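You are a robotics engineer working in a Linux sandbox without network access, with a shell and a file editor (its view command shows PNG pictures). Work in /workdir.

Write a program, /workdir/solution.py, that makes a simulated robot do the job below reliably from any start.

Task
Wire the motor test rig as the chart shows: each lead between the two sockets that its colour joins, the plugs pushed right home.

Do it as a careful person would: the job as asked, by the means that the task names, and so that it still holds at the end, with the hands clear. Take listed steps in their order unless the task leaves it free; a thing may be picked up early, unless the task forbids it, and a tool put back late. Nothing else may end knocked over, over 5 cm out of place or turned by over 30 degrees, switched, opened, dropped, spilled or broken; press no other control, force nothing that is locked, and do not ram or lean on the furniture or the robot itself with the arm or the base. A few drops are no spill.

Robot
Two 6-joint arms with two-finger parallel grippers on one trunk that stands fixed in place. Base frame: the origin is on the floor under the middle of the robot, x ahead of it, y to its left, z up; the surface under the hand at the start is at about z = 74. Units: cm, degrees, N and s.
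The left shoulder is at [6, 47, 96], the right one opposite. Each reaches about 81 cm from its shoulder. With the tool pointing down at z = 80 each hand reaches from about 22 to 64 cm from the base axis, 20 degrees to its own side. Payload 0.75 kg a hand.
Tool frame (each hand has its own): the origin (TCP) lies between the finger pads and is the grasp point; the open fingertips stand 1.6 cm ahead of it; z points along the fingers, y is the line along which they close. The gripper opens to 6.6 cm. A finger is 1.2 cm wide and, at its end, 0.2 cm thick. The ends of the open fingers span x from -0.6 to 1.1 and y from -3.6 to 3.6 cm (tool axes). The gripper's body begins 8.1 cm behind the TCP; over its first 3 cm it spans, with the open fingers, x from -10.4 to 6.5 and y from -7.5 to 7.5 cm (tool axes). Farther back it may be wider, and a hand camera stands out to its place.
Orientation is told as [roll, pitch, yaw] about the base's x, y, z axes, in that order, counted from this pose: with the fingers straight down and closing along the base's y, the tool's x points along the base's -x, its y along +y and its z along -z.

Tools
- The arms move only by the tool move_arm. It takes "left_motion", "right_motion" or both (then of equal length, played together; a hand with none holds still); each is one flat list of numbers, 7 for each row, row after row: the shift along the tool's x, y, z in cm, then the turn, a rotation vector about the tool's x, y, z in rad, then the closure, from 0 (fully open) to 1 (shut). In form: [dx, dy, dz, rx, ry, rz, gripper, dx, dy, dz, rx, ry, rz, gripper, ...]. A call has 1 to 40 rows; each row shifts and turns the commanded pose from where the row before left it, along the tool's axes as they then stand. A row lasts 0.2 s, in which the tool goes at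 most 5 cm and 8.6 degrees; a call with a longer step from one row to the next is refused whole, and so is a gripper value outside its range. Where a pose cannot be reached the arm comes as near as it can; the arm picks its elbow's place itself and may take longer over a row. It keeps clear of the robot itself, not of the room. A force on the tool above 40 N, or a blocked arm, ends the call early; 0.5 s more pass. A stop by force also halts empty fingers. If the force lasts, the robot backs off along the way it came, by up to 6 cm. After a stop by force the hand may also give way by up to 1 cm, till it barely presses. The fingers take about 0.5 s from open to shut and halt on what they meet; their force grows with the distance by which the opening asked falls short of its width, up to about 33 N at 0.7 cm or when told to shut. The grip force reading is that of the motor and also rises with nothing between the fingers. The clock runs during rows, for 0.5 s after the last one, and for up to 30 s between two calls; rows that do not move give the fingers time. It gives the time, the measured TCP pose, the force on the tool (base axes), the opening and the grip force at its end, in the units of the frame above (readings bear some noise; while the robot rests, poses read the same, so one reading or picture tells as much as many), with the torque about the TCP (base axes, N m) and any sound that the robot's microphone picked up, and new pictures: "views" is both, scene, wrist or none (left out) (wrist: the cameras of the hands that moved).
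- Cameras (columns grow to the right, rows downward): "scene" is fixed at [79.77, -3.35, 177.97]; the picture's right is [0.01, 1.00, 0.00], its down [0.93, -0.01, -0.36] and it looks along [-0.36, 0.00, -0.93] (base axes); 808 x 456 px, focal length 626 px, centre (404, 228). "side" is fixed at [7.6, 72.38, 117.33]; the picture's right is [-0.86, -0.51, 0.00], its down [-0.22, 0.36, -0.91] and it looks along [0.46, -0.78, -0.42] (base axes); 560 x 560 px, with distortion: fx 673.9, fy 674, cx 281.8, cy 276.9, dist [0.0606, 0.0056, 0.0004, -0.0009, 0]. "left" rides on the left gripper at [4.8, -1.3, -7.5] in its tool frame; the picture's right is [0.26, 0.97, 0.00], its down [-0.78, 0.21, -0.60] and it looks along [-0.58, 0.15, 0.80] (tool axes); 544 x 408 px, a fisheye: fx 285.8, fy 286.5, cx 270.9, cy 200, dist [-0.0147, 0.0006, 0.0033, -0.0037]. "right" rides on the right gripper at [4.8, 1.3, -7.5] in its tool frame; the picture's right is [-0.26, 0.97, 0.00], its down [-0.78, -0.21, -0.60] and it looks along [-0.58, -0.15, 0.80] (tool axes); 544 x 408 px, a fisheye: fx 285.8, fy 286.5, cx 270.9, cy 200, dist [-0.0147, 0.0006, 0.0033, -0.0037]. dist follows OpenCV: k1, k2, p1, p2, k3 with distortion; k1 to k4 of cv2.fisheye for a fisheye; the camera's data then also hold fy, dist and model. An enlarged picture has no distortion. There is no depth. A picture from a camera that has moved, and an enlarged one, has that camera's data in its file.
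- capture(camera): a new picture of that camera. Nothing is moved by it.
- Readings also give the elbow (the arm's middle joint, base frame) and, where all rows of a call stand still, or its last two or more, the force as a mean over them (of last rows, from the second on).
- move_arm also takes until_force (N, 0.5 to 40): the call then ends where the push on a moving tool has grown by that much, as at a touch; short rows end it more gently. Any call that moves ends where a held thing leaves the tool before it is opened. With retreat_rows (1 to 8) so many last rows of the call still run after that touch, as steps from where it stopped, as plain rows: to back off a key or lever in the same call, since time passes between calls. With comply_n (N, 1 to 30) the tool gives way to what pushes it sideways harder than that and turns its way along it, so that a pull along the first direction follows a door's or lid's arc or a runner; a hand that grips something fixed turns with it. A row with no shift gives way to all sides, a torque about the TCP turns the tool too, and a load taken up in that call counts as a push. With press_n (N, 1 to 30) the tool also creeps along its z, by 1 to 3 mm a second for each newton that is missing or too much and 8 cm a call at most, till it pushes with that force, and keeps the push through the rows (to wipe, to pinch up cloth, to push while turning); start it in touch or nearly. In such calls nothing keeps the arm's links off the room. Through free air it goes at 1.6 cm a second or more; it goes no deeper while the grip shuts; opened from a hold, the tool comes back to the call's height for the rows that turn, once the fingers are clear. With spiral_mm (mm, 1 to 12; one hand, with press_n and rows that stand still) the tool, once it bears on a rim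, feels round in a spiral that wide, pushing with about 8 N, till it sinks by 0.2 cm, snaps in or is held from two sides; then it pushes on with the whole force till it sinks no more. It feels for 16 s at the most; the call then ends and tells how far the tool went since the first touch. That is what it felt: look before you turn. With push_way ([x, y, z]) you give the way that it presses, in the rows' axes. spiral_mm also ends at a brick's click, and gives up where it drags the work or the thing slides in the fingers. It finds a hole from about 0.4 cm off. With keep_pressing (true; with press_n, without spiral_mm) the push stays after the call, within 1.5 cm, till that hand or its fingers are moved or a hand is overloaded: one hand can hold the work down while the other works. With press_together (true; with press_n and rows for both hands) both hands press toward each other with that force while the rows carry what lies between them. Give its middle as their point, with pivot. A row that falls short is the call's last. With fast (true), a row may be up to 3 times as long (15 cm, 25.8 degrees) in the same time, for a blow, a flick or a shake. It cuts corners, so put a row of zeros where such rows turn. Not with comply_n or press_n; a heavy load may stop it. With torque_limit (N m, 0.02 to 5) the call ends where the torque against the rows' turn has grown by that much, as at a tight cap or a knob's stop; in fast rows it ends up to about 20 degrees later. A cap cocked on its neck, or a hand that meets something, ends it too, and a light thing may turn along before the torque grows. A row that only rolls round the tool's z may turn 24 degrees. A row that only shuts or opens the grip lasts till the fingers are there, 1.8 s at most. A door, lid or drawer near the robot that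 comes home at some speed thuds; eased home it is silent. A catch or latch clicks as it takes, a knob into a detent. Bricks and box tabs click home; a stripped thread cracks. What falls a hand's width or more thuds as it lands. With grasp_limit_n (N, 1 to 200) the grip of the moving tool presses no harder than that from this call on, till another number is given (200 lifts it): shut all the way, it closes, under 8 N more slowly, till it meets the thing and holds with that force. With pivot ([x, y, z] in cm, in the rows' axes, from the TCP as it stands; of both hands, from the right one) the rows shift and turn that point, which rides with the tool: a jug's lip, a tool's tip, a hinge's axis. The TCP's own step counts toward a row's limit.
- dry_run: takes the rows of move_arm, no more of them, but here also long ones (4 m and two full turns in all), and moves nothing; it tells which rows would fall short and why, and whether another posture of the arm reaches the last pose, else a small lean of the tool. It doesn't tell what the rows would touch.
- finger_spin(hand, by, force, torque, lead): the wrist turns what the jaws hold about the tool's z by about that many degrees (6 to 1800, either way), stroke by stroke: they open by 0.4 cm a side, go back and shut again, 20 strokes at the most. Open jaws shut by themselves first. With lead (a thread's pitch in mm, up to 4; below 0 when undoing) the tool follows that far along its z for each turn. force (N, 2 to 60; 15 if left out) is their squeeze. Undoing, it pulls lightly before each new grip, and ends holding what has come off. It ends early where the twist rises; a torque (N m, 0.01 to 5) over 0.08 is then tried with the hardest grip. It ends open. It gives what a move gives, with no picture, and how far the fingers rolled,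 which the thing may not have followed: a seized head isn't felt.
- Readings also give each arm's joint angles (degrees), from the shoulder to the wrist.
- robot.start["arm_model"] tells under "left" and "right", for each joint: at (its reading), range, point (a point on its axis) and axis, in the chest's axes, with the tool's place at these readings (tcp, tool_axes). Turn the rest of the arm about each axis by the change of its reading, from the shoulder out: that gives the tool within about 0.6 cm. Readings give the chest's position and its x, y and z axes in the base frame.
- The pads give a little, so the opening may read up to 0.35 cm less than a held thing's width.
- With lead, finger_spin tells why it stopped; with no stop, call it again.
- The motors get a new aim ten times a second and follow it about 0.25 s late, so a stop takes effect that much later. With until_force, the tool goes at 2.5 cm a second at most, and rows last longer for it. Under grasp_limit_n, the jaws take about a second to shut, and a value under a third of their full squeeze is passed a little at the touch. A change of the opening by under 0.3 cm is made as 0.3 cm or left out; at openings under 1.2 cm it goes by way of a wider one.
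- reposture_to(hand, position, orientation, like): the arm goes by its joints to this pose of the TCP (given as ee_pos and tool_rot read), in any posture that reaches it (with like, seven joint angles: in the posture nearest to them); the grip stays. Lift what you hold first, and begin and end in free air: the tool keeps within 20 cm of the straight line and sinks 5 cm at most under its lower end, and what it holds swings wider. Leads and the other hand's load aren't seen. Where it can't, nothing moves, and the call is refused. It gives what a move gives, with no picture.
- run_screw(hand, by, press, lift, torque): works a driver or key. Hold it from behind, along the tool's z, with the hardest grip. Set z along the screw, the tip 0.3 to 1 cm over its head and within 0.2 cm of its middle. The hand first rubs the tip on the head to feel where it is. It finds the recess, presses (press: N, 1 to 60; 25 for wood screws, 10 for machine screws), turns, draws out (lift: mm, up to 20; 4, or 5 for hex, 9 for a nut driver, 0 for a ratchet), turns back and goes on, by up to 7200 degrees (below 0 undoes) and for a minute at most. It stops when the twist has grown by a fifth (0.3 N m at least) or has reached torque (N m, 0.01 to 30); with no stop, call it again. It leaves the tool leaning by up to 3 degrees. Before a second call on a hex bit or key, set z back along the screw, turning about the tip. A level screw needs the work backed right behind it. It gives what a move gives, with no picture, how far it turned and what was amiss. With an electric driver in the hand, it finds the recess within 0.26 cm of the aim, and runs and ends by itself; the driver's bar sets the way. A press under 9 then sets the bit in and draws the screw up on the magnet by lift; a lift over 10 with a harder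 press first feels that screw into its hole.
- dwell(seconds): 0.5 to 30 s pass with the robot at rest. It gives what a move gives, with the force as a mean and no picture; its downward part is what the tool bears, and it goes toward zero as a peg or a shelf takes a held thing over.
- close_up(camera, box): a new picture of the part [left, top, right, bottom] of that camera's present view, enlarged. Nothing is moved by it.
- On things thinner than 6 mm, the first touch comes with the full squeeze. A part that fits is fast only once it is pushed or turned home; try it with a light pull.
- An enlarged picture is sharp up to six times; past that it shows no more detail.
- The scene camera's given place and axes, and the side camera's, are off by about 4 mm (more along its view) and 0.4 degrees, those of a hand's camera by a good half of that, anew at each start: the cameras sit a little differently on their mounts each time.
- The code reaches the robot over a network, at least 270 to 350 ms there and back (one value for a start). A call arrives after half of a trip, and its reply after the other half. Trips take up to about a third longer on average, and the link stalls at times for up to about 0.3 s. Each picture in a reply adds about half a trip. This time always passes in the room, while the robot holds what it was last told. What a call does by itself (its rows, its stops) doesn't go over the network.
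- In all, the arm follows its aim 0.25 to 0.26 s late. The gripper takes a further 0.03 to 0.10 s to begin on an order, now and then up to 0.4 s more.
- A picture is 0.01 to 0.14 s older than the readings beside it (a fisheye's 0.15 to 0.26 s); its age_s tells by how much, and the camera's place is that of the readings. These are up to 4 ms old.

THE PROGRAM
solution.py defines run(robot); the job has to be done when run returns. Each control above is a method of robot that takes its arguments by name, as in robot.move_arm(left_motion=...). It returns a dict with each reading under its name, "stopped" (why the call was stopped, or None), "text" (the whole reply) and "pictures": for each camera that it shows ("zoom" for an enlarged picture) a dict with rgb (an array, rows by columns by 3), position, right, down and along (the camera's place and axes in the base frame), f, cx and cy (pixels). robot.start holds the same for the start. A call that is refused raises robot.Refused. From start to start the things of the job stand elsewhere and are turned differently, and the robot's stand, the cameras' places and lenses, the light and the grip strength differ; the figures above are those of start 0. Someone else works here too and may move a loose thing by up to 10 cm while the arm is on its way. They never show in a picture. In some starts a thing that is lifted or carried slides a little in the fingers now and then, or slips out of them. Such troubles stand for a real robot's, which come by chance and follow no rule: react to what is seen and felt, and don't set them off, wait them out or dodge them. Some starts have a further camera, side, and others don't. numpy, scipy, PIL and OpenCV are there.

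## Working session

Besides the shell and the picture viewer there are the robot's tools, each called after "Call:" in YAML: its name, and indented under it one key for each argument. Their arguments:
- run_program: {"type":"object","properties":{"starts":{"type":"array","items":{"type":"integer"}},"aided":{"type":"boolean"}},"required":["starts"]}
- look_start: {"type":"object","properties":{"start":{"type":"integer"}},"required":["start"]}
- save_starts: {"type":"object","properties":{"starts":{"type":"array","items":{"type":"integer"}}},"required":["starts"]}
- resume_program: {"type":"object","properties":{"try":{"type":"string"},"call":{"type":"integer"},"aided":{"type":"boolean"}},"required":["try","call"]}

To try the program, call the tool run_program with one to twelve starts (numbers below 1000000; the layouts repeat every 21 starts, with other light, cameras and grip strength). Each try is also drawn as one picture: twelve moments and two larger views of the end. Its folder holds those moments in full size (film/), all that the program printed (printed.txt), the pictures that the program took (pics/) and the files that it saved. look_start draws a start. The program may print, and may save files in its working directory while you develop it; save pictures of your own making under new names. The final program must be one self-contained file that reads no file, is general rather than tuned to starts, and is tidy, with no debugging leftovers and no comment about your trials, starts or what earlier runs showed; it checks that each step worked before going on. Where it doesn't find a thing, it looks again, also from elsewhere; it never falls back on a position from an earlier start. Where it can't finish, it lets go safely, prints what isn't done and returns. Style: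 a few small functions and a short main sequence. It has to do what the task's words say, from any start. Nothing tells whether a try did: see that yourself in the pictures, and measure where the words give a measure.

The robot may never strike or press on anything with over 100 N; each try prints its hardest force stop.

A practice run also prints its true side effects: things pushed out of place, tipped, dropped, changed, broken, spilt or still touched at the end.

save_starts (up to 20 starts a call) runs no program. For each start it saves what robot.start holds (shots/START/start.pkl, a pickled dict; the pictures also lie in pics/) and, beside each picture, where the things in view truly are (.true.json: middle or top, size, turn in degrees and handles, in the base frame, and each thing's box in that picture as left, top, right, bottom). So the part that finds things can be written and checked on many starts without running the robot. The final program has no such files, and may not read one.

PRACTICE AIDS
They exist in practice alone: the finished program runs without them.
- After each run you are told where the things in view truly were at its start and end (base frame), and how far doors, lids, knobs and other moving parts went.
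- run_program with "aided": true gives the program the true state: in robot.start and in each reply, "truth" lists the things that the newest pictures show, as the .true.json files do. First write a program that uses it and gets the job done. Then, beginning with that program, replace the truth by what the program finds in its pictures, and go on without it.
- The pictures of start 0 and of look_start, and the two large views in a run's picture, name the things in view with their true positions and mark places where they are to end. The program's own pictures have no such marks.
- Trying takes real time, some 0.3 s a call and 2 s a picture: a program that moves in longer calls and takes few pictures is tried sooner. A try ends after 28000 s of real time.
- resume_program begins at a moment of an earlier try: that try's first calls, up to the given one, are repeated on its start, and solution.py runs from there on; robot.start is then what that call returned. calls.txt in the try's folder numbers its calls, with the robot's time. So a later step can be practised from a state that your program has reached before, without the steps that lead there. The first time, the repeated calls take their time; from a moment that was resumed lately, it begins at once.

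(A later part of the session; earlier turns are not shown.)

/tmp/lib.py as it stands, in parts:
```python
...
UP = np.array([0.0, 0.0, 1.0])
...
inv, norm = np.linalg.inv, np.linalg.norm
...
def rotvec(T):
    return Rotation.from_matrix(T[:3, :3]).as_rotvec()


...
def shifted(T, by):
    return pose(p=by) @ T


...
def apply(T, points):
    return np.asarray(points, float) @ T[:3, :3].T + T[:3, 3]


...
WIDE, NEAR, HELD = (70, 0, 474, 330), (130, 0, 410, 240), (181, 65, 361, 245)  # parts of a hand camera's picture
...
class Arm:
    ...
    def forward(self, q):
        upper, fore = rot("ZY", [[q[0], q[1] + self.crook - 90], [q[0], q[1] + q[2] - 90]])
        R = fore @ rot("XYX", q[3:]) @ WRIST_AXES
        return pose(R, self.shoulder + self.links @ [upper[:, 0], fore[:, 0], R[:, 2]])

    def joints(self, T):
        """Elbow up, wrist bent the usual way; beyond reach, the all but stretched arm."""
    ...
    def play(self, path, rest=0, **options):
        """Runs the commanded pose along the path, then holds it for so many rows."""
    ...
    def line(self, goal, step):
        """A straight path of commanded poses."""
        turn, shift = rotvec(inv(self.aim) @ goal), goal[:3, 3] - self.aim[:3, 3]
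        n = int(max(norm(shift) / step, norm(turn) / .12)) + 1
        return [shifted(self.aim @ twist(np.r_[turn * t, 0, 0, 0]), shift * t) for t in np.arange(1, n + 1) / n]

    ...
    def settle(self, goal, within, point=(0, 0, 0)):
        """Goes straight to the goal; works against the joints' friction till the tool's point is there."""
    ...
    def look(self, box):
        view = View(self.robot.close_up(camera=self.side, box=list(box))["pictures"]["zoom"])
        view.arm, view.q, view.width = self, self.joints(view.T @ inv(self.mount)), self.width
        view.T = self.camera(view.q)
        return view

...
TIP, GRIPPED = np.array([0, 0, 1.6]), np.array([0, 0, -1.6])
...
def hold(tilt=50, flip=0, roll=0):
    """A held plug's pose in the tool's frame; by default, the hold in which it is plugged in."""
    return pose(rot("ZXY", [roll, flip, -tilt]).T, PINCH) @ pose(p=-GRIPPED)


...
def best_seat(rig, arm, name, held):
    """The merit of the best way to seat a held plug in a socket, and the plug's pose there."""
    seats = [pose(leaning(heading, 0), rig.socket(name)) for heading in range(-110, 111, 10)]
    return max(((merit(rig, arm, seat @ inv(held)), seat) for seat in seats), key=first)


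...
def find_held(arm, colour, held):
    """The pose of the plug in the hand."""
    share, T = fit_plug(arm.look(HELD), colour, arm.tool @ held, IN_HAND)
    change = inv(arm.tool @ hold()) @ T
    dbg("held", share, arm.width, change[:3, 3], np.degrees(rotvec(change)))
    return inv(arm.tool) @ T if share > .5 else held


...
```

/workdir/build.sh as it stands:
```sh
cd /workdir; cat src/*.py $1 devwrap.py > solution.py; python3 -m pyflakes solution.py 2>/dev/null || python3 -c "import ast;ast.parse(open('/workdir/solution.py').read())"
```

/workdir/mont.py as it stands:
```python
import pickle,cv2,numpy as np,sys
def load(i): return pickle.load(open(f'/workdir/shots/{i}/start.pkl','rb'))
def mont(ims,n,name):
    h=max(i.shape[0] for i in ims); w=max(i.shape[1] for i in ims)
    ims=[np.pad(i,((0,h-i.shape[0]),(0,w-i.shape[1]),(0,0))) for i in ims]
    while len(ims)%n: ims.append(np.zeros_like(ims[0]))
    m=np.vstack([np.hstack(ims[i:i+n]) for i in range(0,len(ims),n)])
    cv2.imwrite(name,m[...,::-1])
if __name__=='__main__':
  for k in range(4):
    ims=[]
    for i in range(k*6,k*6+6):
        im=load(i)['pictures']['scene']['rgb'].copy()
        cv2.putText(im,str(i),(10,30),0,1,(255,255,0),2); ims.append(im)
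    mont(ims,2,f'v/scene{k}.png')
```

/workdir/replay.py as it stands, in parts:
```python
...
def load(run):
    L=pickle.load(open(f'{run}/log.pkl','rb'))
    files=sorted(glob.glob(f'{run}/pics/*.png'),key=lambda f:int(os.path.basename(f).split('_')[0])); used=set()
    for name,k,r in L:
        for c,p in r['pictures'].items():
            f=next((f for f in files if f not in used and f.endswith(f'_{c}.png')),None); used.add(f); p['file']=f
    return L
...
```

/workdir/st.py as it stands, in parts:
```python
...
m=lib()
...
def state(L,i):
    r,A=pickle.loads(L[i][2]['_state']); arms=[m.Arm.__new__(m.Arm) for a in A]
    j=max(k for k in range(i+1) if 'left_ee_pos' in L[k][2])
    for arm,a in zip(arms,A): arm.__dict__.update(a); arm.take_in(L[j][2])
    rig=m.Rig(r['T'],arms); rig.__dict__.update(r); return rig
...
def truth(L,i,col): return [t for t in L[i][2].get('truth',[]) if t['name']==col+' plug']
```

```bash
cd /workdir; cat src/e_plan.py src/f_job.py devwrap.py resume.py nt.sh pics.py st.py
```

```text
# ---------------------------------------------------------------- choosing poses

PINCH = np.array([.3, 0, 1.2])  # where a plug's axis passes between the fingers
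AJAR = 2.3  # the opening with which the fingers go round a plug
ROOMY = .45  # a pose of this merit is good enough
TETHER = 31  # how far a plug is taken from its lead's other plug


def hold(tilt=50, flip=0, roll=0):
    """A held plug's pose in the tool's frame; by default, the hold in which it is plugged in."""
    return pose(rot("ZXY", [roll, flip, -tilt]).T, PINCH) @ pose(p=-GRIPPED)


HOLDS = [hold(tilt, flip, roll) for roll in (0, -20, 20) for flip in (0, 180) for tilt in (80, 65, 95, 50, 110, 125, 140)]
HAND = np.vstack([np.linspace(a, b, int(norm(b - a)) + 2) for part in (*jaws(AJAR), *PALM)
                  for a, b in itertools.combinations(np.array(part, float), 2)])


def backed(tool, by):
    return tool @ pose(p=(0, 0, -by))


def merit(rig, arm, tool):
    """The room that the hand has at a pose, in cm, unless the joints' ease there is less."""
    ease = min(arm.ease(T) for T in (tool, backed(tool, 5), raised(tool, HIGH))) / 10
    if ease <= 0:
        return ease
    points, share = apply(tool, HAND), np.clip((1.6 - HAND[:, 2]) / 6, 0, 1)
    for room in (1.5, 1, .7, .5, .3, .1):
        if (points[:, 2] > rig.ground(points, room * (.3 + .7 * share), SURROUNDINGS.items()) + room * share - .45 * (1 - share)).all():
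            return min(room, ease) + ease / 100
    return 0


def best_seat(rig, arm, name, held):
    """The merit of the best way to seat a held plug in a socket, and the plug's pose there."""
    seats = [pose(leaning(heading, 0), rig.socket(name)) for heading in range(-110, 111, 10)]
    return max(((merit(rig, arm, seat @ inv(held)), seat) for seat in seats), key=first)


def best_hold(rig, arm, plug):
    """The merit of the best way to take a lying plug, and that hold."""
    return max(((merit(rig, arm, plug @ inv(held)), held) for held in HOLDS), key=first)


def spots(rig, scene, colour, plug):
    """Bare places on the table for a lying plug, as its poses there, the handiest first.

    A spot is handy if it is near, and if the cord comes to it without a sharp turn or a pull."""
    clutter = np.max([scene.shows(other) > .5 for other in COLOURS if other != colour], 0) | ~scene.seen | scene.on_rig
    room = cv2.distanceTransform(np.uint8(~clutter), cv2.DIST_L2, 3)[::3 * SCALE, ::3 * SCALE] / SCALE
    places = scene.points[::3 * SCALE, ::3 * SCALE][room > 1.5]
    places, room = places[places[:, 0] > 26], room[room > 1.5][places[:, 0] > 26]
    anchors = [rig.socket(name) for name in rig.plugged if rig.plugged[name] == colour]
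    source, found = anchors[0] if anchors else apply(plug, (0, 0, -15)), []
    for place, space in zip(places, room):
        way = (source - place)[:2]
        for heading in range(-180, 180, 15):
            turn = abs((np.degrees(np.arctan2(way[1], way[0])) - heading + 180) % 360 - 180)
            if not anchors or norm(way) + turn / 20 < TETHER:
                cost = norm(place - plug[:3, 3]) / 20 + turn / 45 + max(4 - space, 0) / 2 + max(18 - norm(way), 0) / 8
                found.append((cost, place, heading))
    return (lying(place, heading) for _, place, heading in sorted(found, key=first))


def next_move(rig, scene, colour, name, plugs):
    """The arm, the plug and the hold to use, and the spot at which to lay the plug out (None: plug it in)."""
    seats = {arm: best_seat(rig, arm, name, hold())[0] for arm in rig.arms}
    users = [arm for arm in rig.arms if seats[arm] >= min(ROOMY, max(seats.values()))]
    room, arm, plug = max(((min(merit(rig, arm, plug @ inv(hold())), seats[arm] + .2), arm, plug)
                           for arm in users for plug in plugs), key=first)
    if room >= ROOMY:
        return arm, plug, hold(), None
    takers = sorted(((*best_hold(rig, arm, plug), arm, plug) for arm in rig.arms for plug in plugs),
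                    key=lambda taker: -taker[0] - .5 * (taker[2] in users) * (taker[0] > ROOMY))
    room, held, arm, plug = takers[0]
    if room <= 0:
        raise Setback("no hand can get at the plug")
    holds = [held for held in HOLDS if merit(rig, arm, plug @ inv(held)) > min(room, .7) - .1]
    for next_holds in ([hold()], HOLDS[:14]):
        for spot in spots(rig, scene, colour, plug):
            if any(merit(rig, user, spot @ inv(then)) > 1.2 for user in users for then in next_holds):
                for held in holds:
                    if merit(rig, arm, spot @ inv(held)) > ROOMY:
                        return arm, plug, held, spot
    raise Setback("there is no room to lay the plug out")


# ---------------------------------------------------------------- the job

LYING, IN_HAND = np.array([20, 2, 10, .03, .4, .4]), np.array([2, 5, 1.5, .25, .1, .6])  # spreads for fit_plug


def overlook(rig):
    """Parks both hands and maps the table with their cameras."""
    views = []
    for arm in rig.arms:
        arm.park()
    for arm in rig.arms:
        views += [arm.look(box) for box in HALVES]
        x, y = grid(1, (28, 60, -45, 45))
        table = np.dstack([x, y, 0 * x + TABLE])
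        arm.table_colour = np.median(np.vstack([
            view.sample(view.rgb, table)[view.sample(np.float32(~hidden(view, .3) & ~rig.covers(view)[0]), table) > .99]
            for view in views[-2:]]), 0)
    return Map(rig, views, (21, 68, rig.T[1, 3] - 45, rig.T[1, 3] + 55))


def read_chart(rig):
    for across, arm in itertools.product((0, -9, 9), rig.arms):
        wiring = wiring_in(arm.look_at(apply(rig.T, (24, across, 7)), -20 * arm.sign, 62, 38, (100, 0, 444, 240)), rig)
        arm.park()
        if wiring:
            return wiring
    raise Setback("the chart couldn't be read")


def find_near(rig, arm, colour, plug, within):
    """The pose of a lying plug that is expected under the hand."""
    view, (x, y) = arm.look(NEAR), plug[:2, 3]
    found = [T for _, T in Map(rig, [view], (x - 8, x + 8, y - 8, y + 8)).plugs(colour)
             if norm(apply(T, GRIPPED) - apply(plug, GRIPPED)) < within and T[:3, 2] @ plug[:3, 2] > .5]
    share, T = max((fit_plug(view, colour, T, LYING) for T in found[:2]), key=first, default=(0, plug))
    dbg("near", len(found), share, T[:3, 3], (inv(plug) @ T)[:3, 3], np.degrees(rotvec(inv(plug) @ T)))
    if share < .4:
        raise Setback("the plug isn't where it seemed to be")
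    return lying(apply(T, GRIPPED), np.degrees(np.arctan2(-T[1, 2], -T[0, 2])))


def find_held(arm, colour, held):
    """The pose of the plug in the hand."""
    share, T = fit_plug(arm.look(HELD), colour, arm.tool @ held, IN_HAND)
    change = inv(arm.tool @ hold()) @ T
    dbg("held", share, arm.width, change[:3, 3], np.degrees(rotvec(change)))
    return inv(arm.tool) @ T if share > .5 else held


def touch_down(arm):
    arm.press_down(4, 12)


def pick(rig, arm, colour, plug, held):
    """Takes a lying plug, with the fingertips down on what it lies on."""
    arm.open_to(4)
    arm.travel(backed(plug @ inv(held), 5), 2)
    plug = find_near(rig, arm, colour, plug, 3)
    if merit(rig, arm, plug @ inv(held)) <= 0:
        raise Setback("the plug lies awkwardly")
    arm.open_to(AJAR + .5)
    arm.settle(shifted(plug @ inv(held), 1.5 * UP), .3, PINCH)
    plug = find_near(rig, arm, colour, plug, 1)
    arm.open_to(AJAR)
    arm.settle(shifted(plug @ inv(held), 1.2 * UP), .15, PINCH)
    touch_down(arm)
    dbg("down", (inv(plug) @ arm.tool @ held)[:3, 3])
    arm.open_to(0, 4)
    arm.ease_off()
    dbg("grip", arm.width, (inv(plug) @ arm.tool @ held)[:3, 3], (arm.reading - arm.aim)[:3, 3])
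    if not .9 < arm.width < 1.25:
        raise Setback("the fingers didn't close on the plug alone")


def let_go(arm):
    arm.open_to(AJAR + .2, 2)
    arm.play(arm.line(backed(arm.aim, 5), 1))


def lay(arm, held, spot):
    arm.travel(shifted(spot @ inv(held), 3 * UP))
    arm.settle(shifted(spot @ inv(held), 1.2 * UP), .6, PINCH)
    touch_down(arm)
    arm.ease_off()
    let_go(arm)


def seat(rig, arm, colour, name):
    """Pushes the held plug home in a socket."""
    arm.nudge(5 * UP)
    held = find_held(arm, colour, hold())
    room, home = best_seat(rig, arm, name, held)
    arm.travel(shifted(home @ inv(held), 8 * UP), 2)
    for attempt in range(3):
        held = find_held(arm, colour, held)
        tool, tip = home @ inv(held), apply(held, TIP)
        room = merit(rig, arm, tool)
        dbg("seat", name, room, np.degrees(np.arctan2(tool[1, 2], tool[0, 2])))
        if arm.width < .9 or room <= 0:
            raise Setback("the plug slipped")
        arm.play(arm.line(shifted(arm.aim, (tool - arm.tool)[:3, 3] + 4 * UP), 1.5))
        arm.settle(shifted(tool, 2.1 * UP), .1, tip)
        arm.look(NEAR)
        reply = arm.press_down(22, 2, spiral_mm=4)
        dbg("pressed", (inv(home) @ arm.tool @ held)[:3, 3], arm.width, "snap" in reply["text"])
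        if "snap" in reply["text"]:
            let_go(arm)
            rig.plugged[name] = colour
            arm.look(NEAR)
            return
        arm.ease_off()
        arm.nudge(6 * UP)
    raise Setback("the plug didn't snap in")


def plug_in(rig, colour, name):
    plugs = None
    for attempt in range(6):
        arm = None
        try:
            if not plugs:
                scene = overlook(rig)
                found = scene.plugs(colour)
                dbg("plugs", colour, *[f"{s:.2f}{_pl(T)}" for s, T in found[:3]])
                plugs = [T for _, T in found][:2 - list(rig.plugged.values()).count(colour)]
            arm, plug, held, spot = next_move(rig, scene, colour, name, plugs)
            dbg("MOVE", name, arm.side, _pl(plug), Rotation.from_matrix(held[:3, :3].T).as_euler("ZXY", True), _pl(spot))
            for other in rig.arms:
                if other is not arm:
                    other.park()
            pick(rig, arm, colour, plug, held)
            if spot is None:
                return seat(rig, arm, colour, name)
            lay(arm, held, spot)
            plugs = [spot]
        except Setback as setback:
            dbg("SETBACK", setback)
            plugs = None
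            if arm:
                let_go(arm)
    raise Setback("gave up")


def run(robot):
    arms = [Arm(robot, side) for side in ("left", "right")]
    rig = survey(robot, arms)
    overlook(rig)
    dbg(read_chart(rig))
    for colour, name in [('yellow','SWITCH OUT'),('yellow','METER A'),('green','METER COM'),('green','SPEED LOW')]:
        plug_in(rig, colour, name)
    overlook(rig)

# ---- dev only
import pickle as _pickle, time as _time, traceback as _tb
class _Log:
    def __init__(s, robot):
        s._r, s.log, s.start, s.Refused = robot, [], robot.start, robot.Refused
        s._keep('start', {}, robot.start)
    def _keep(s, name, k, r):
        r = dict(r); r['pictures'] = {c: {a: b for a, b in p.items() if a != 'rgb'} for c, p in r.get('pictures', {}).items()}
        if _rigs: r['_state'] = _pickle.dumps(({a: b for a, b in _rigs[-1].__dict__.items() if a not in ('arms', 'sightings', 'robot')}, [{a: b for a, b in arm.__dict__.items() if a != 'robot'} for arm in _rigs[-1].arms]))
        s.log.append((name, k, r))
    def __getattr__(s, name):
        def f(**k):
            r = getattr(s._r, name)(**k); s._keep(name, k, r); return r
        return f
_notes, _rigs = [], []
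_init = Rig.__init__
def _reg(s, *a): _init(s, *a); _rigs.append(s)
Rig.__init__ = _reg
def _restore(robot, blob):
    r, A = _pickle.loads(blob); arms = [Arm.__new__(Arm) for a in A]
    for arm, a in zip(arms, A):
        arm.__dict__.update(a, robot=robot)
        if 'left_ee_pos' in robot.start:
            arm.take_in(robot.start)
    rig = Rig(r['T'], arms); rig.__dict__.update(r); return rig
def _hd(T): return round(np.degrees(np.arctan2(-T[1, 2], -T[0, 2])))
def _pl(T): return None if T is None else f"({T[0,3]:.1f},{T[1,3]:.1f},{T[2,3]:.1f})@{_hd(T)}"
def dbg(*a):
    _notes.append(f"[{len(_robot.log)-1}] " + ' '.join(str(np.round(x, 2)) if isinstance(x, (float, np.ndarray)) else str(x) for x in a))
    if _live: print(_notes[-1])
_run, _live = run, False
def run(robot):
    global _robot
    _robot = _Log(robot); np.set_printoptions(suppress=True, precision=2, linewidth=200)
    try: _run(_robot)
    except Exception: _notes.append(_tb.format_exc()[-700:]); print('EXC', _tb.format_exc()[-200:])
    finally:
        if not _live:
            _pickle.dump(_robot.log, open('log.pkl', 'wb')); open('notes.txt', 'w').write('\n'.join(_notes) + '\n')
# usage: resume.py RUN CALL 'python statements using rig, arms'
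import sys,os
from replay import *
run,call,code=sys.argv[1],int(sys.argv[2]),sys.argv[3]
L=pickle.load(open(f'runs/{run}/log.pkl','rb'))
open('/tmp/res.py','w').write(f"\n\ndef run(robot):\n    rig = _restore(robot, {L[call][2]['_state']!r})\n    arms = rig.arms\n"+''.join('    '+l+'\n' for l in code.split('\n')))
os.system('sh build.sh /tmp/res.py')
# nt.sh RUN [from] [count]
cut -c1-230 runs/$1/notes.txt | sed -n "${2:-14},\$p" | grep -v -e 'settle [0-4]' -e '^ ' -e "near . 0.[6-9]" -e "\] left \['press_n', 'push_way'\]" -e "\] right \['press_n', 'push_way'\]" | sed "s/'press_n', 'push_way', //; s/; the commanded pose is now the measured one//; s/stopped in row . (.* hand)//; s/the .* tool went since the first touch//" | head -${3:-200}
import sys,os,cv2
from replay import load
from mont import mont
run=sys.argv[1]; L=load('runs/'+run); n=int(sys.argv[2]); ims=[]; sc=float(os.environ.get('S',1))
for a in sys.argv[3:]:
    lo,_,hi=a.partition('-')
    for i in range(int(lo),int(hi or lo)+1):
        if i<len(L) and L[i][2]['pictures']:
            im=cv2.imread(list(L[i][2]['pictures'].values())[0]['file'])[...,::-1].copy(); im=cv2.resize(im,None,fx=sc,fy=sc,interpolation=cv2.INTER_AREA)
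            cv2.putText(im,str(i),(5,15),0,.5,(255,0,255),1); ims.append(im)
mont(ims,n,'v/m.png')
from replay import *
from mont import mont
m=lib()
class Dummy: start={}
def state(L,i):
    r,A=pickle.loads(L[i][2]['_state']); arms=[m.Arm.__new__(m.Arm) for a in A]
    j=max(k for k in range(i+1) if 'left_ee_pos' in L[k][2])
    for arm,a in zip(arms,A): arm.__dict__.update(a); arm.take_in(L[j][2])
    rig=m.Rig(r['T'],arms); rig.__dict__.update(r); return rig
def view(L,i):
    rig=state(L,i); arm=rig.arms[L[i][1]['camera']=='right']
    class R:
        def close_up(s,**k): return fill(L[i][2])
    arm.robot=R(); return rig,arm,arm.look((0,0,1,1))
def draw(v,Ts,col=((255,255,255),(0,255,255))):
    im=v.rgb.copy()
    for T,c in zip(Ts,col):
        p,n=m.outline(v,T,[m.BODY,m.PIN,m.TAIL])
        for q in v.pixels(m.apply(T,p)): cv2.circle(im,tuple(np.int32(q*8)),4,c,-1,shift=3)
    return im
def truth(L,i,col): return [t for t in L[i][2].get('truth',[]) if t['name']==col+' plug']
```

```bash
cd /workdir; cat replay.py ins.py fr.py | head -90; ls runs; python3 -c "
from st import *
L=load('runs/013_start9')
print(len(L)); print(L[61][0],L[61][2]['text'][:900]); 
for i in (59,60,61,62):
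    print(i,L[i][0],truth(L,i,'yellow'))
"; sh nt.sh 013_start9 14 25
```

```text
import pickle,glob,cv2,numpy as np,types,sys,os
def load(run):
    L=pickle.load(open(f'{run}/log.pkl','rb'))
    files=sorted(glob.glob(f'{run}/pics/*.png'),key=lambda f:int(os.path.basename(f).split('_')[0])); used=set()
    for name,k,r in L:
        for c,p in r['pictures'].items():
            f=next((f for f in files if f not in used and f.endswith(f'_{c}.png')),None); used.add(f); p['file']=f
    return L
def fill(r):
    r=dict(r); r['pictures']={c:dict(p,rgb=cv2.imread(p['file'])[...,::-1].copy()) for c,p in r['pictures'].items() if p['file']}; return r
class End(BaseException): pass
class Replay:
    class Refused(Exception): pass
    def __init__(s,run,upto=1e9):
        s.L=load(run); s.i=0; s.start=fill(s.L[0][2]); s.upto=upto
    def __getattr__(s,name):
        def f(**k):
            s.i+=1
            if s.i>=min(len(s.L),s.upto+1): raise End('end')
            if s.L[s.i][0]!=name: raise End(f'diverged at {s.i}: {name} vs {s.L[s.i][0]}')
            return fill(s.L[s.i][2])
        return f
def module(path):
    m=types.ModuleType('sol'); exec(compile(open(path).read(),path,'exec'),m.__dict__); m._live=True; return m
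def lib():
    m=types.ModuleType('sol'); src=''.join(open(f).read() for f in sorted(glob.glob('/workdir/src/*.py')))
    open('/tmp/lib.py','w').write(src); exec(compile(src,'/tmp/lib.py','exec'),m.__dict__); m.dbg=lambda *a:None; return m
np.set_printoptions(suppress=True,precision=2,linewidth=200)
from st import *
import re
def analyse(run):
    L=load('runs/'+run); N=open(f'runs/{run}/notes.txt').read().split('\n'); offs=[]; col='yellow'
    for l in N:
        w=l.replace('[',' ').replace(']',' ').split()
        if len(w)>3 and w[1]=='plugs': col=w[2]
        if len(w)>3 and w[1]=='near' and float(w[3])>.7:
            i=int(w[0]); rig=state(L,i); p=np.array(w[4:7],float); tt=truth(L,i,col)
            if not tt: continue
            t=min(tt,key=lambda t:m.norm(np.array(t['centre'])-p)); u=m.rot('Z',t['yaw']+90)[:,0]
            o=[p+s*1.05*u-t['centre'] for s in (1,-1)]; a=rig.arms[L[i][1]['camera']=='right']
            if abs(a.tool[2,2]+.766)<.05: offs.append(o[0] if u@a.tool[:3,2]<0 else o[1])
    off=np.median(offs,0); print(run,'off',off,np.std(offs,0))
    for l in N:
        w=l.replace('[',' ').replace(']',' ').split()
        if len(w)>3 and w[1]=='plugs': col=w[2]
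        if len(w)>3 and w[1]=='held': H=m.hold()@m.twist(np.r_[np.radians(np.array(w[7:10],float)),np.array(w[4:7],float)])
        if len(w)>3 and w[1]=='seat': name=w[2]+' '+w[3]
        if len(w)>3 and w[1]=='pressed':
            i=max(k for k in range(int(w[0])) if L[k][0]=='close_up'); rig=state(L,i); arm=rig.arms[L[i][1]['camera']=='right']
            B=arm.tool@H; c=m.apply(B,(0,0,-1.05)); tt=truth(L,i,col)
            t=min(tt,key=lambda t:m.norm(np.array(t['centre'])+off-c)); R=m.leaning(np.degrees(np.arctan2(arm.tool[1,2],arm.tool[0,2])),0)
            went=re.search(r'first touch: (.*)',L[int(w[0])][2]['text'])
            print(i,name,arm.side,'true-believed',R.T@(t['centre']+off-c),'centre-socket',R.T@(t['centre']+off-rig.socket(name)),'tilt',t['tilt'],'went',went and R.T@np.array(eval(went.group(1))),w[2:5],w[-1])
if __name__=='__main__':
    for r in sys.argv[1:]: analyse(r)
from st import *
def series(run,side):
    L=load('runs/'+run); R=Replay('runs/'+run); arm=m.Arm(R,side); aim=arm.reading.copy(); out=[]; Q=[arm.joints(aim)]
    for i,(n,k,r) in enumerate(L):
        if n!='move_arm' or side+'_motion' not in k: continue
        if len(k)>1 or r['stopped']: break
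        for row in np.reshape(k[side+'_motion'],(-1,7)):
            aim=aim@m.twist(np.r_[row[3:6],row[:3]]); Q.append(arm.joints(aim))
        arm.take_in(r); out.append((i,np.array(Q),arm.joints(arm.reading),np.reshape(k[side+'_motion'],(-1,7))))
    return out
if __name__=='__main__':
  for run,side in (('013_start0','left'),('013_start19','left'),('011_start3','right')):
    print(run,side); prev=None
    for i,Q,q,rows in series(run,side)[(0 if run[-1]=='0' else 5):]:
        d=np.diff(Q,axis=0); last=[]
        for j in range(6):
            x=d[:,j][np.abs(d[:,j])>1e-4]; s=np.sign(x[-1]); n=len(x)-1
            while n>0 and np.sign(x[n-1])==s: n-=1
            last.append(x[n:].sum())
        print(i,len(rows),'run',np.round(last,1),'e',Q[-1]-q, '' if prev is None or len(rows)>5 else f'dq {q-prev}'); prev=q
003_start0
004_start0
005_start0
006_start1
006_start10
006_start12
006_start3
007_start0
008_start0
008_start29
008_start3
008_start9
009_start0
010_start15
010_start16
010_start18
010_start19
010_start20
010_start3
010_start5
010_start9
011_start0
011_start19
011_start3
011_start9
012_start0
012_start19
012_start9
013_start0
013_start19
013_start9
014_start9
180
close_up 2.67 times; it has an f, cx and cy of its own
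59 close_up [{'name': 'yellow plug', 'centre': [35.4, 11.8, 78.8], 'size': [1.1, 1.1, 5.3], 'yaw': -62.0, 'tilt': 90, 'foot_top_z': [78.2, 79.4]}, {'name': 'yellow plug', 'centre': [40.4, 8.8, 74.6], 'size': [1.1, 1.1, 5.3], 'yaw': -61.0, 'tilt': 90, 'foot_top_z': [74.0, 75.1]}]
60 move_arm [{'name': 'yellow plug', 'centre': [44.6, -9.5, 87.8], 'size': [1.1, 1.1, 5.3], 'yaw': -121.0, 'tilt': 2, 'foot_top_z': [85.2, 90.5]}, {'name': 'yellow plug', 'centre': [41.2, 5.1, 74.9], 'size': [1.1, 1.1, 5.3], 'yaw': 11.0, 'tilt': 74, 'foot_top_z': [73.4, 76.4]}]
61 close_up [{'name': 'yellow plug', 'centre': [44.6, -9.5, 87.8], 'size': [1.1, 1.1, 5.3], 'yaw': -121.0, 'tilt': 2, 'foot_top_z': [85.1, 90.5]}, {'name': 'yellow plug', 'centre': [41.2, 5.1, 74.9], 'size': [1.1, 1.1, 5.3], 'yaw': 11.0, 'tilt': 74, 'foot_top_z': [73.4, 76.4]}]
62 move_arm [{'name': 'yellow plug', 'centre': [44.9, -9.5, 83.2], 'size': [1.1, 1.1, 5.3], 'yaw': -121.0, 'tilt': 3, 'foot_top_z': [80.5, 85.8]}, {'name': 'yellow plug', 'centre': [41.2, 5.1, 74.9], 'size': [1.1, 1.1, 5.3], 'yaw': 9.0, 'tilt': 73, 'foot_top_z': [73.4, 76.5]}]
[35] plugs yellow 1.15(41.6,17.2,74.5)@0 1.15(42.1,13.1,74.5)@0 0.55(48.3,13.9,74.5)@-165
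[35] MOVE SWITCH OUT left (41.6,17.2,74.5)@0 [ -0.   0. -80.] (34.5,11.8,74.5)@15
[40] down [-0.26  0.15  0.07]
[42] left ['until_force'] : the force on the tool changed by as much as was asked; the commanded pose now lies on the row's line, as far along as the tool got ['t: 87.6'] [ 0.22 -0.41 -3.05] [3.2, -2.5,
[42] grip 1.04 [-0.24  0.12  0.18] [0. 0. 0.]
[46] left ['until_force'] : the force on the tool changed by as much as was asked; the commanded pose now lies on the row's line, as far along as the tool got ['t: 96.8'] [ 0.04  0.07 -2.83] [-3.6, 3.6,
[48] MOVE SWITCH OUT left (34.5,11.8,74.5)@15 [ -0.   0. -50.] None
[55] down [-0.11 -0.22  0.  ]
[57] left ['until_force'] : the force on the tool changed by as much as was asked; the commanded pose now lies on the row's line, as far along as the tool got ['t: 115.2'] [ 0.01  0.14 -3.93] [0.8, -0.2
[57] grip 1.04 [-0.1  -0.23 -0.03] [0. 0. 0.]
[59] held 0.85 1.04 [ 0.09 -0.04  0.03] [0.55 3.2  0.29]
[61] held 0.91 1.03 [ 0.21 -0.1  -0.  ] [1.29 3.69 0.38]
[61] seat SWITCH OUT 1.45 -28.64
[68] settle 5 [-0.01 -0.07  0.04] [-0.43 -0.67  0.3 ]
[70] left ['spiral_mm'] None ['t: 149.7', ': [0.04, 0.05, -0.24]'] [ 0.02 -0.01 -1.28] [0.0, 2.4, 7.3]
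[70] pressed [-0.41  0.04 -1.4 ] 1.03 False
[71] left ['until_force'] : the force on the tool changed by as much as was asked; the commanded pose now lies on the row's line, as far along as the tool got ['t: 151.0'] [ 0.01  0.04 -3.26] [-2.3, 6.1
[73] held 0.83 1.03 [ 0.43 -0.11 -0.42] [0.92 4.02 0.16]
[73] seat SWITCH OUT 1.38 -29.15
[79] left ['spiral_mm'] None ['t: 176.4', ': [-0.25, 0.16, -0.69]'] [-0.35 -0.3  -0.01] [1.0, 1.5, 15.0]
[79] pressed [ 0.17 -0.03 -1.12] 1.04 False
[80] left ['until_force'] : the force on the tool changed by as much as was asked; the commanded pose now lies on the row's line, as far along as the tool got ['t: 177.8'] [-0.35 -0.26 -1.99] [-1.4, 2.9
[82] held 0.62 1.03 [ 0.31 -0.04 -0.47] [0.35 6.13 0.16]
[82] seat SWITCH OUT 1.34 -29.6
[89] settle 5 [ 0.43 -0.18  0.63] [-1.3  -0.79  0.44]
```

```bash
cd /workdir; cat > stiff.py <<'E'
from st import *
def jac(arm,q):
    T=arm.forward(q); J=[]
    for j in range(6):
        d=np.zeros(6); d[j]=1e-3; U=arm.forward(q+d); J.append(np.r_[(U-T)[:3,3]/100, m.rotvec(U@m.inv(T))]/np.radians(1e-3))
    return np.array(J).T
if __name__=='__main__':
  for run in ('013_start0','013_start19','013_start9','012_start0'):
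    L=load('runs/'+run); X=[];Y=[]; bad={'left':False,'right':False}
    for i,(n,k,r) in enumerate(L):
        if n!='move_arm' or '_state' not in r: continue
        side='left' if 'left_motion' in k else 'right'
        if len(k)>1 or r['stopped']: bad[side]=True
        if bad[side]: continue
        arm=state(L,i).arms[side=='right']; q=arm.joints(arm.reading)
        X.append(arm.joints(arm.aim)-q); Y.append(jac(arm,q).T@np.r_[r[side+'_wrist_force'],r[side+'_wrist_torque']])
    X=np.array(X);Y=np.array(Y); print(run,len(X))
    for j in range(6):
        A=np.c_[X[:,j],np.ones(len(X))]; c=np.linalg.lstsq(A,Y[:,j],rcond=None)[0]
        print(j+1,'Nm/deg,off',c,'res',np.std(A@c-Y[:,j]).round(2),'dq sd',X[:,j].std().round(2),'mean',X[:,j].mean().round(2),'range',np.percentile(X[:,j],[5,95]))
E
python3 stiff.py
```

```text
013_start0 26
1 Nm/deg,off [-0.16  0.31] res 0.48 dq sd 0.21 mean -0.0 range [-0.24  0.3 ]
2 Nm/deg,off [-0.34  0.08] res 1.09 dq sd 0.76 mean -0.2 range [-1.4   0.58]
3 Nm/deg,off [-1.68 -0.19] res 1.46 dq sd 0.71 mean -0.06 range [-1.13  0.97]
4 Nm/deg,off [-0.02 -0.01] res 0.17 dq sd 0.58 mean -0.05 range [-1.18  0.66]
5 Nm/deg,off [1.62 0.06] res 1.29 dq sd 0.42 mean -0.05 range [-0.68  0.69]
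6 Nm/deg,off [-0.02  0.  ] res 0.04 dq sd 0.42 mean 0.22 range [-0.26  1.09]
013_start19 24
1 Nm/deg,off [ 1.1  -0.03] res 0.52 dq sd 0.13 mean -0.01 range [-0.17  0.27]
2 Nm/deg,off [-0.53 -0.15] res 0.95 dq sd 0.58 mean -0.18 range [-1.3   0.39]
3 Nm/deg,off [-1.31 -0.27] res 1.85 dq sd 0.54 mean 0.12 range [-0.57  0.87]
4 Nm/deg,off [-0.12 -0.04] res 0.15 dq sd 0.4 mean 0.1 range [-0.46  0.66]
5 Nm/deg,off [-0.87 -0.21] res 1.5 dq sd 0.38 mean -0.11 range [-0.73  0.47]
6 Nm/deg,off [-0.02 -0.  ] res 0.03 dq sd 0.27 mean 0.01 range [-0.37  0.36]
013_start9 25
1 Nm/deg,off [-0.38  0.1 ] res 0.55 dq sd 0.2 mean 0.01 range [-0.3  0.2]
2 Nm/deg,off [-0.57 -0.25] res 1.02 dq sd 0.67 mean -0.39 range [-1.59  0.44]
3 Nm/deg,off [-0.83  0.16] res 1.9 dq sd 0.62 mean 0.36 range [-0.53  1.38]
4 Nm/deg,off [-0.04  0.01] res 0.18 dq sd 0.4 mean 0.09 range [-0.5   0.56]
5 Nm/deg,off [-0.39 -0.07] res 1.51 dq sd 0.37 mean -0.19 range [-0.91  0.26]
6 Nm/deg,off [ 0.01 -0.  ] res 0.04 dq sd 0.48 mean -0.06 range [-0.71  0.43]
012_start0 33
1 Nm/deg,off [0.15 0.14] res 0.39 dq sd 0.16 mean -0.01 range [-0.19  0.16]
2 Nm/deg,off [-0.82  0.03] res 0.95 dq sd 0.71 mean -0.27 range [-1.35  0.54]
3 Nm/deg,off [-0.59 -0.17] res 1.66 dq sd 0.59 mean 0.03 range [-1.05  0.82]
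4 Nm/deg,off [ 0.02 -0.01] res 0.15 dq sd 0.33 mean 0.1 range [-0.38  0.68]
5 Nm/deg,off [-0.31 -0.18] res 1.29 dq sd 0.37 mean -0.05 range [-0.56  0.71]
6 Nm/deg,off [ 0. -0.] res 0.03 dq sd 0.2 mean -0.01 range [-0.34  0.32]
```

```bash
cd /workdir; cat > /tmp/e.txt <<'E'
arm=arms[0]; colour='yellow'; name='SWITCH OUT'
def tr(r):
    t=max([t for t in r['truth'] if t['name']==colour+' plug'],key=lambda t:t['centre'][2]); return np.array(t['centre']),t['tilt']
held=find_held(arm,colour,hold())
room,home=best_seat(rig,arm,name,held)
tool,tip=home@inv(held),apply(held,TIP)
arm.play(arm.line(shifted(arm.aim,(tool-arm.tool)[:3,3]+4*UP),1.5))
arm.settle(shifted(tool,2.1*UP),.1,tip)
arm.look(NEAR)
R=home[:3,:3]
for i in range(16):
    miss=(apply(tool,tip)-apply(arm.tool,tip))*(1,1,0)
    r=arm.play(arm.line(shifted(arm.aim,.7*miss-.3*UP),1.5))
    print(i,'tip',R.T@(apply(arm.tool,tip)-home[:3,3]),'dq',arm.joints(arm.aim)-arm.joints(arm.reading),'F',r['left_wrist_force'],tr(r),'snap' in r['text'])
    if i%2: arm.look(HELD)
    if 'snap' in r['text'] or r['left_wrist_force'][2]>28: break
arm.look(HELD)
E
python3 resume.py 013_start9 61 "$(cat /tmp/e.txt)"
```

```text
(no output)
```

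Call:
resume_program:
  try: "013_start9"
  call: 61
  aided: true

```text
start 9: the program ran to its end; ended at 149 s after 30 calls; force stops 0; side effects: rig yellow a is still touched; picture: runs/015_start9/film.png
truly, at the start (base frame, cm): red lead middle [60.7, 28.1, 74.2]; red plug middle [49.7, 30.5, 74.6], turned -91.0 degrees; red plug middle [49.6, 26.3, 74.6], turned -91.0 degrees; yellow lead middle [53.9, 15.6, 74.2]; yellow plug middle [42.7, 16.5, 74.6], turned -84.0 degrees; yellow plug middle [43.2, 12.3, 74.6], turned -84.0 degrees; green lead middle [58.8, 7.9, 74.2]; green plug middle [47.6, 8.4, 74.6], turned -82.0 degrees; green plug middle [48.2, 4.2, 74.6], turned -82.0 degrees; blue lead middle [62.4, -36.4, 74.3]; blue plug middle [53.9, -32.9, 74.6], turned -90.0 degrees; blue plug middle [53.9, -37.1, 74.6], turned -90.0 degrees; black lead middle [53.3, -48.7, 74.2]; black plug middle [42.3, -46.7, 74.6], turned -90.0 degrees; black plug middle [42.3, -50.8, 74.6], turned -90.0 degrees
truly, at the end (base frame, cm): red lead middle [60.7, 28.1, 74.2]; red plug middle [49.7, 30.5, 74.6], turned -91.0 degrees; red plug middle [49.6, 26.3, 74.6], turned -91.0 degrees; yellow lead middle [49.2, -6.1, 80.9]; yellow plug middle [44.8, -9.5, 80.8], turned -121.0 degrees; yellow plug middle [41.2, 5.0, 74.9], turned 13.0 degrees; green lead middle [58.8, 7.9, 74.2]; green plug middle [47.6, 8.4, 74.6], turned -82.0 degrees; green plug middle [48.2, 4.2, 74.6], turned -82.0 degrees; blue lead middle [62.4, -36.4, 74.3]; blue plug middle [53.9, -32.9, 74.6], turned -90.0 degrees; blue plug middle [53.9, -37.1, 74.6], turned -90.0 degrees; black lead middle [53.3, -48.7, 74.2]; black plug middle [42.3, -46.7, 74.6],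 turned -90.0 degrees; black plug middle [42.3, -50.8, 74.6], turned -90.0 degrees; wiring chart middle [76.6, -20.6, 87.3], turned -93.0 degrees
0 tip [-0.02  0.05 -0.27] dq [ 0.26  0.5  -0.37 -0.67 -0.51  0.29] F [-3.3, 6.7, 3.3] (array([44.9, -9.4, 81. ]), 1) False
1 tip [-0.03  0.03 -0.08] dq [ 0.23  0.59 -0.31 -0.44 -0.58  0.  ] F [-2.3, 6.5, 3.4] (array([44.9, -9.4, 80.8]), 1) False
2 tip [-0.16  0.02 -0.07] dq [ 0.2   0.76 -0.28 -0.9  -0.55  0.33] F [-3.5, 7.9, 6.0] (array([45. , -9.5, 80.8]), 0) False
3 tip [-0.23 -0.04 -0.06] dq [ 0.17  0.8   0.08 -0.83 -0.64  0.16] F [-2.3, 5.4, 5.9] (array([45. , -9.5, 80.8]), 0) False
4 tip [-0.3  -0.09 -0.06] dq [ 0.14  0.77  0.55 -0.89 -0.71  0.15] F [-0.5, 1.0, 6.3] (array([45.1, -9.6, 80.8]), 0) False
5 tip [-0.33 -0.09 -0.05] dq [ 0.1   0.76  0.88 -1.32 -0.62  0.15] F [1.0, -4.5, 9.9] (array([45.1, -9.6, 80.8]), 1) False
6 tip [-0.32 -0.1  -0.05] dq [ 0.02  0.82  1.17 -1.43 -0.47  0.31] F [3.4, -7.2, 8.3] (array([45. , -9.6, 80.8]), 1) False
7 tip [-0.32 -0.1  -0.05] dq [-0.07  0.86  1.57 -1.21 -0.45  0.26] F [4.6, -9.3, 8.9] (array([45. , -9.5, 80.8]), 2) False
8 tip [-0.15 -0.11 -0.04] dq [-0.06  1.14  1.51 -1.2  -0.4   0.29] F [5.8, -10.8, 8.1] (array([44.9, -9.5, 80.8]), 4) False
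9 tip [-0.14 -0.12 -0.04] dq [ 0.01  1.3   1.65 -1.31 -0.55  0.32] F [4.4, -7.8, 10.7] (array([44.9, -9.5, 80.8]), 5) False
10 tip [-0.06 -0.12 -0.01] dq [ 0.02  1.66  1.4  -1.49 -0.37  0.51] F [4.9, -8.3, 11.3] (array([44.9, -9.4, 80.8]), 6) False
11 tip [-0.05 -0.12 -0.01] dq [ 0.12  1.9   1.43 -1.44 -0.56  0.35] F [1.4, -5.9, 13.1] (array([44.8, -9.4, 80.8]), 6) False
12 tip [-0.05 -0.12 -0.01] dq [ 0.2   2.15  1.45 -1.38 -0.72  0.25] F [3.2, -5.1, 14.1] (array([44.8, -9.4, 80.8]), 7) False
13 tip [-0.06 -0.14  0.01] dq [ 0.26  2.41  1.42 -1.37 -0.69  0.  ] F [0.3, -2.8, 16.9] (array([44.8, -9.4, 80.8]), 7) False
14 tip [-0.09 -0.17 -0.01] dq [ 0.36  2.58  1.64 -1.06 -0.87 -0.6 ] F [-2.5, 1.7, 21.1] (array([44.8, -9.4, 80.8]), 7) False
15 tip [-0.13 -0.17  0.01] dq [ 0.4   2.75  1.74 -1.18 -0.85 -0.74] F [-2.8, 1.3, 20.4] (array([44.8, -9.5, 80.8]), 7) False
```

```bash
cd /workdir; ls runs/015_start9 runs/015_start9/pics; cat runs/015_start9/notes.txt; S=.6 python3 pics.py 015_start9 5 0-40
```

```text
runs/015_start9:
calls.txt
film
film.png
log.pkl
notes.txt
pics
printed.txt
solution.py

runs/015_start9/pics:
080_zoom.json
080_zoom.png
081_zoom.json
081_zoom.png
085_zoom.json
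085_zoom.png
089_zoom.json
089_zoom.png
092_zoom.json
092_zoom.png
095_zoom.json
095_zoom.png
099_zoom.json
099_zoom.png
102_zoom.json
102_zoom.png
105_zoom.json
105_zoom.png
109_zoom.json
109_zoom.png
112_zoom.json
112_zoom.png
113_zoom.json
113_zoom.png
[1] held 0.83 1.03 [ 0.13 -0.07 -0.01] [0.26 0.21 0.1 ]
[4] settle 2 [ 0.   -0.07  0.05] [-0.24  0.17  0.08]
```

View /workdir/v/m.png

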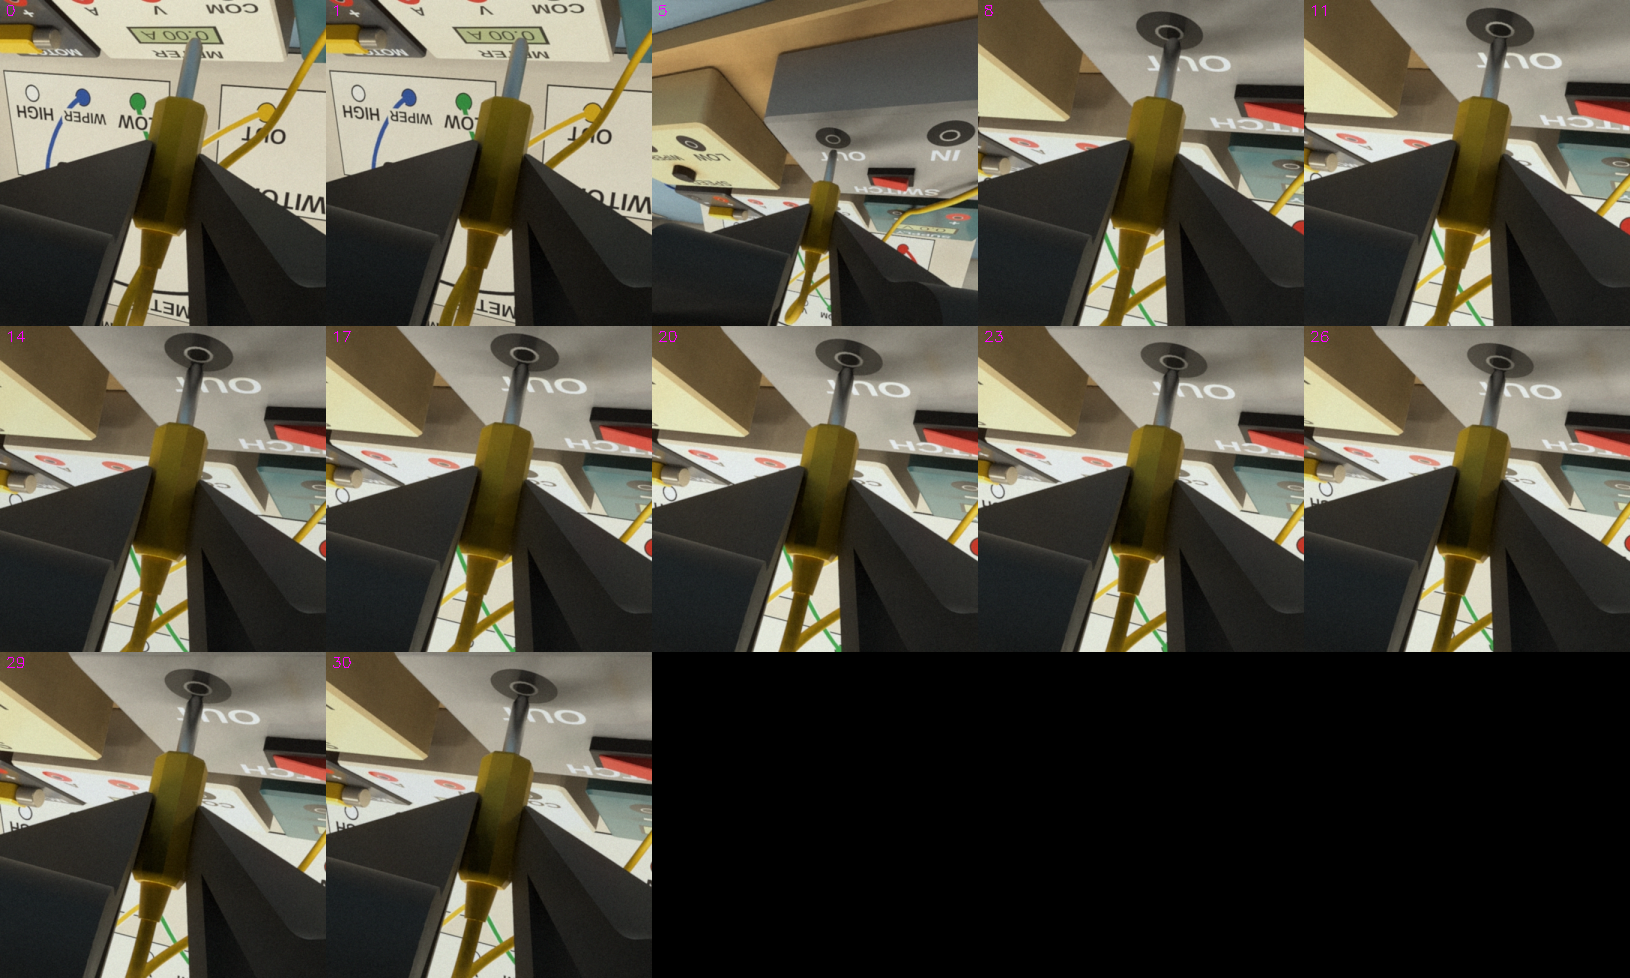

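```bash
cd /workdir; cat > stiff2.py <<'E'
from stiff import *
from scipy.optimize import least_squares
def data(run):
    L=load('runs/'+run); D=[]; bad={'left':False,'right':False}
    for i,(n,k,r) in enumerate(L):
        if n!='move_arm' or '_state' not in r: continue
        side='left' if 'left_motion' in k else 'right'
        if len(k)>1 or r['stopped']: bad[side]=True
        if bad[side]: continue
        arm=state(L,i).arms[side=='right']; q=arm.joints(arm.reading)
        D.append((jac(arm,q),arm.joints(arm.aim)-q,np.r_[r[side+'_wrist_force'],r[side+'_wrist_torque']],i,k[side+'_motion'][-7:]))
    return D
if __name__=='__main__':
  for run in ('015_start9','013_start9','013_start0'):
    D=data(run)
    for mode in ('pinv','full'):
        A=np.vstack([-(np.linalg.pinv(J[:3].T) if mode=='pinv' else m.inv(J.T)[:3])*dq for J,dq,w,*_ in D]); b=np.concatenate([w[:3] for J,dq,w,*_ in D])
        if run[:3]=='015': A=np.c_[A,np.tile(np.eye(3),(len(D),1))]
        c=np.linalg.lstsq(A,b,rcond=None)[0]; print(run,mode,c,'res',np.std(A@c-b).round(2),'of',np.std(b).round(2))
  for J,dq,w,i,_ in data('015_start9'): print(i,dq,w,J.T@w)
  print(J)
E
python3 stiff2.py
```

```text
015_start9 pinv [-3.39e+00  3.52e+00  2.92e+00  7.04e+00  3.15e+00  4.86e+09 -1.44e+00 -1.98e+00  2.20e+00] res 2.27 of 7.03
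015_start9 full [ 3.03  2.28  1.36 -1.05 -3.    0.19 -2.82  0.39  2.5 ] res 1.81 of 7.03
013_start9 pinv [ 5.78e-02  1.60e+00  2.61e+00  3.92e-01  4.87e+00 -3.23e+10] res 4.14 of 4.88
013_start9 full [ 0.47  1.38 -0.08  1.64 -0.13 -0.9 ] res 4.17 of 4.88
013_start0 pinv [5.66e-01 1.55e+00 2.91e+00 7.26e-01 6.31e-01 1.26e+10] res 3.44 of 4.83
013_start0 full [ 0.13  1.46  0.24  0.09  0.43 -0.03] res 3.17 of 4.83
2 [ 0.28  0.3   0.27  0.56 -0.78 -0.95] [-3.2   5.5   3.1   0.09  0.    0.19] [ 0.46 -1.3   0.45 -0.08  0.84 -0.05]
3 [ 0.38  0.26 -0.04 -0.68 -0.74  0.08] [-5.2   8.3   3.1   0.18 -0.03  0.12] [ 0.32 -0.67  1.49 -0.15  1.23  0.05]
4 [ 0.29  0.36 -0.28 -0.58 -0.5   0.05] [-4.9   9.3   3.    0.04 -0.03  0.01] [ 0.76 -0.64  1.6  -0.14  1.27  0.03]
6 [ 0.26  0.5  -0.37 -0.67 -0.51  0.29] [-3.3   6.7   3.3   0.12  0.04  0.2 ] [ 0.87 -1.12  0.78 -0.11  1.08 -0.06]
7 [ 0.23  0.59 -0.31 -0.44 -0.58  0.  ] [-2.3   6.5   3.4   0.12  0.1   0.19] [ 1.35 -1.23  0.61 -0.08  1.1  -0.08]
9 [ 0.2   0.76 -0.28 -0.9  -0.55  0.33] [-3.5   7.9   6.    0.21  0.05  0.2 ] [ 1.21 -2.69  0.1   0.09  1.23 -0.01]
10 [ 0.17  0.8   0.08 -0.83 -0.64  0.16] [-2.3   5.4   5.9   0.2   0.07  0.18] [ 0.92 -2.99 -0.59  0.17  0.85 -0.01]
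12 [ 0.14  0.77  0.55 -0.89 -0.71  0.15] [-0.5   1.    6.3   0.17  0.04  0.21] [ 0.31 -3.93 -2.05  0.36  0.19 -0.03]
13 [ 0.1   0.76  0.88 -1.32 -0.62  0.15] [ 1.   -4.5   9.9   0.22  0.02  0.25] [-0.89 -7.07 -4.92  0.8  -0.7  -0.01]
15 [ 0.02  0.82  1.17 -1.43 -0.47  0.31] [ 3.4  -7.2   8.3   0.05 -0.11  0.18] [-0.62 -6.67 -5.42  0.93 -1.02 -0.03]
16 [-0.07  0.86  1.57 -1.21 -0.45  0.26] [ 4.6  -9.3   8.9  -0.07 -0.16  0.19] [-0.73 -7.52 -6.44  1.06 -1.32 -0.1 ]
18 [-0.06  1.14  1.51 -1.2  -0.4   0.29] [  5.8  -10.8    8.1   -0.14  -0.23   0.18] [-0.62 -7.31 -6.73  1.13 -1.42 -0.11]
19 [ 0.01  1.3   1.65 -1.31 -0.55  0.32] [ 4.4  -7.8  10.7  -0.06 -0.24  0.21] [-0.25 -8.55 -6.81  1.22 -0.95 -0.06]
21 [ 0.02  1.66  1.4  -1.49 -0.37  0.51] [ 4.9  -8.3  11.3  -0.11 -0.26  0.17] [-0.19 -9.09 -7.29  1.3  -0.99 -0.06]
22 [ 0.12  1.9   1.43 -1.44 -0.56  0.35] [ 1.4  -5.9  13.1  -0.02 -0.19  0.19] [-1.24 -9.69 -6.89  1.18 -0.85 -0.04]
24 [ 0.2   2.15  1.45 -1.38 -0.72  0.25] [ 3.2  -5.1  14.1   0.02 -0.13  0.24] [  0.13 -10.3   -7.25   1.27  -0.46  -0.07]
25 [ 0.26  2.41  1.42 -1.37 -0.69  0.  ] [ 0.3  -2.8  16.9   0.08 -0.11  0.24] [ -0.64 -11.67  -7.4    1.28  -0.32  -0.04]
27 [ 0.36  2.58  1.64 -1.06 -0.87 -0.6 ] [-2.5   1.7  21.1   0.15 -0.07  0.24] [ -0.53 -13.7   -7.56   1.34   0.19  -0.01]
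28 [ 0.4   2.75  1.74 -1.18 -0.85 -0.74] [-2.8   1.3  20.4   0.23 -0.11  0.26] [ -0.83 -13.21  -7.29   1.34   0.21   0.06]
[[ 0.56 -0.06 -0.12  0.04  0.11  0.  ]
 [ 0.38  0.12  0.24 -0.03  0.17  0.  ]
 [ 0.   -0.67 -0.4   0.07 -0.    0.  ]
 [ 0.    0.89  0.89  0.38  0.5   0.69]
 [ 0.    0.45  0.45 -0.77 -0.3  -0.44]
 [ 1.    0.    0.   -0.51  0.81 -0.58]]
```

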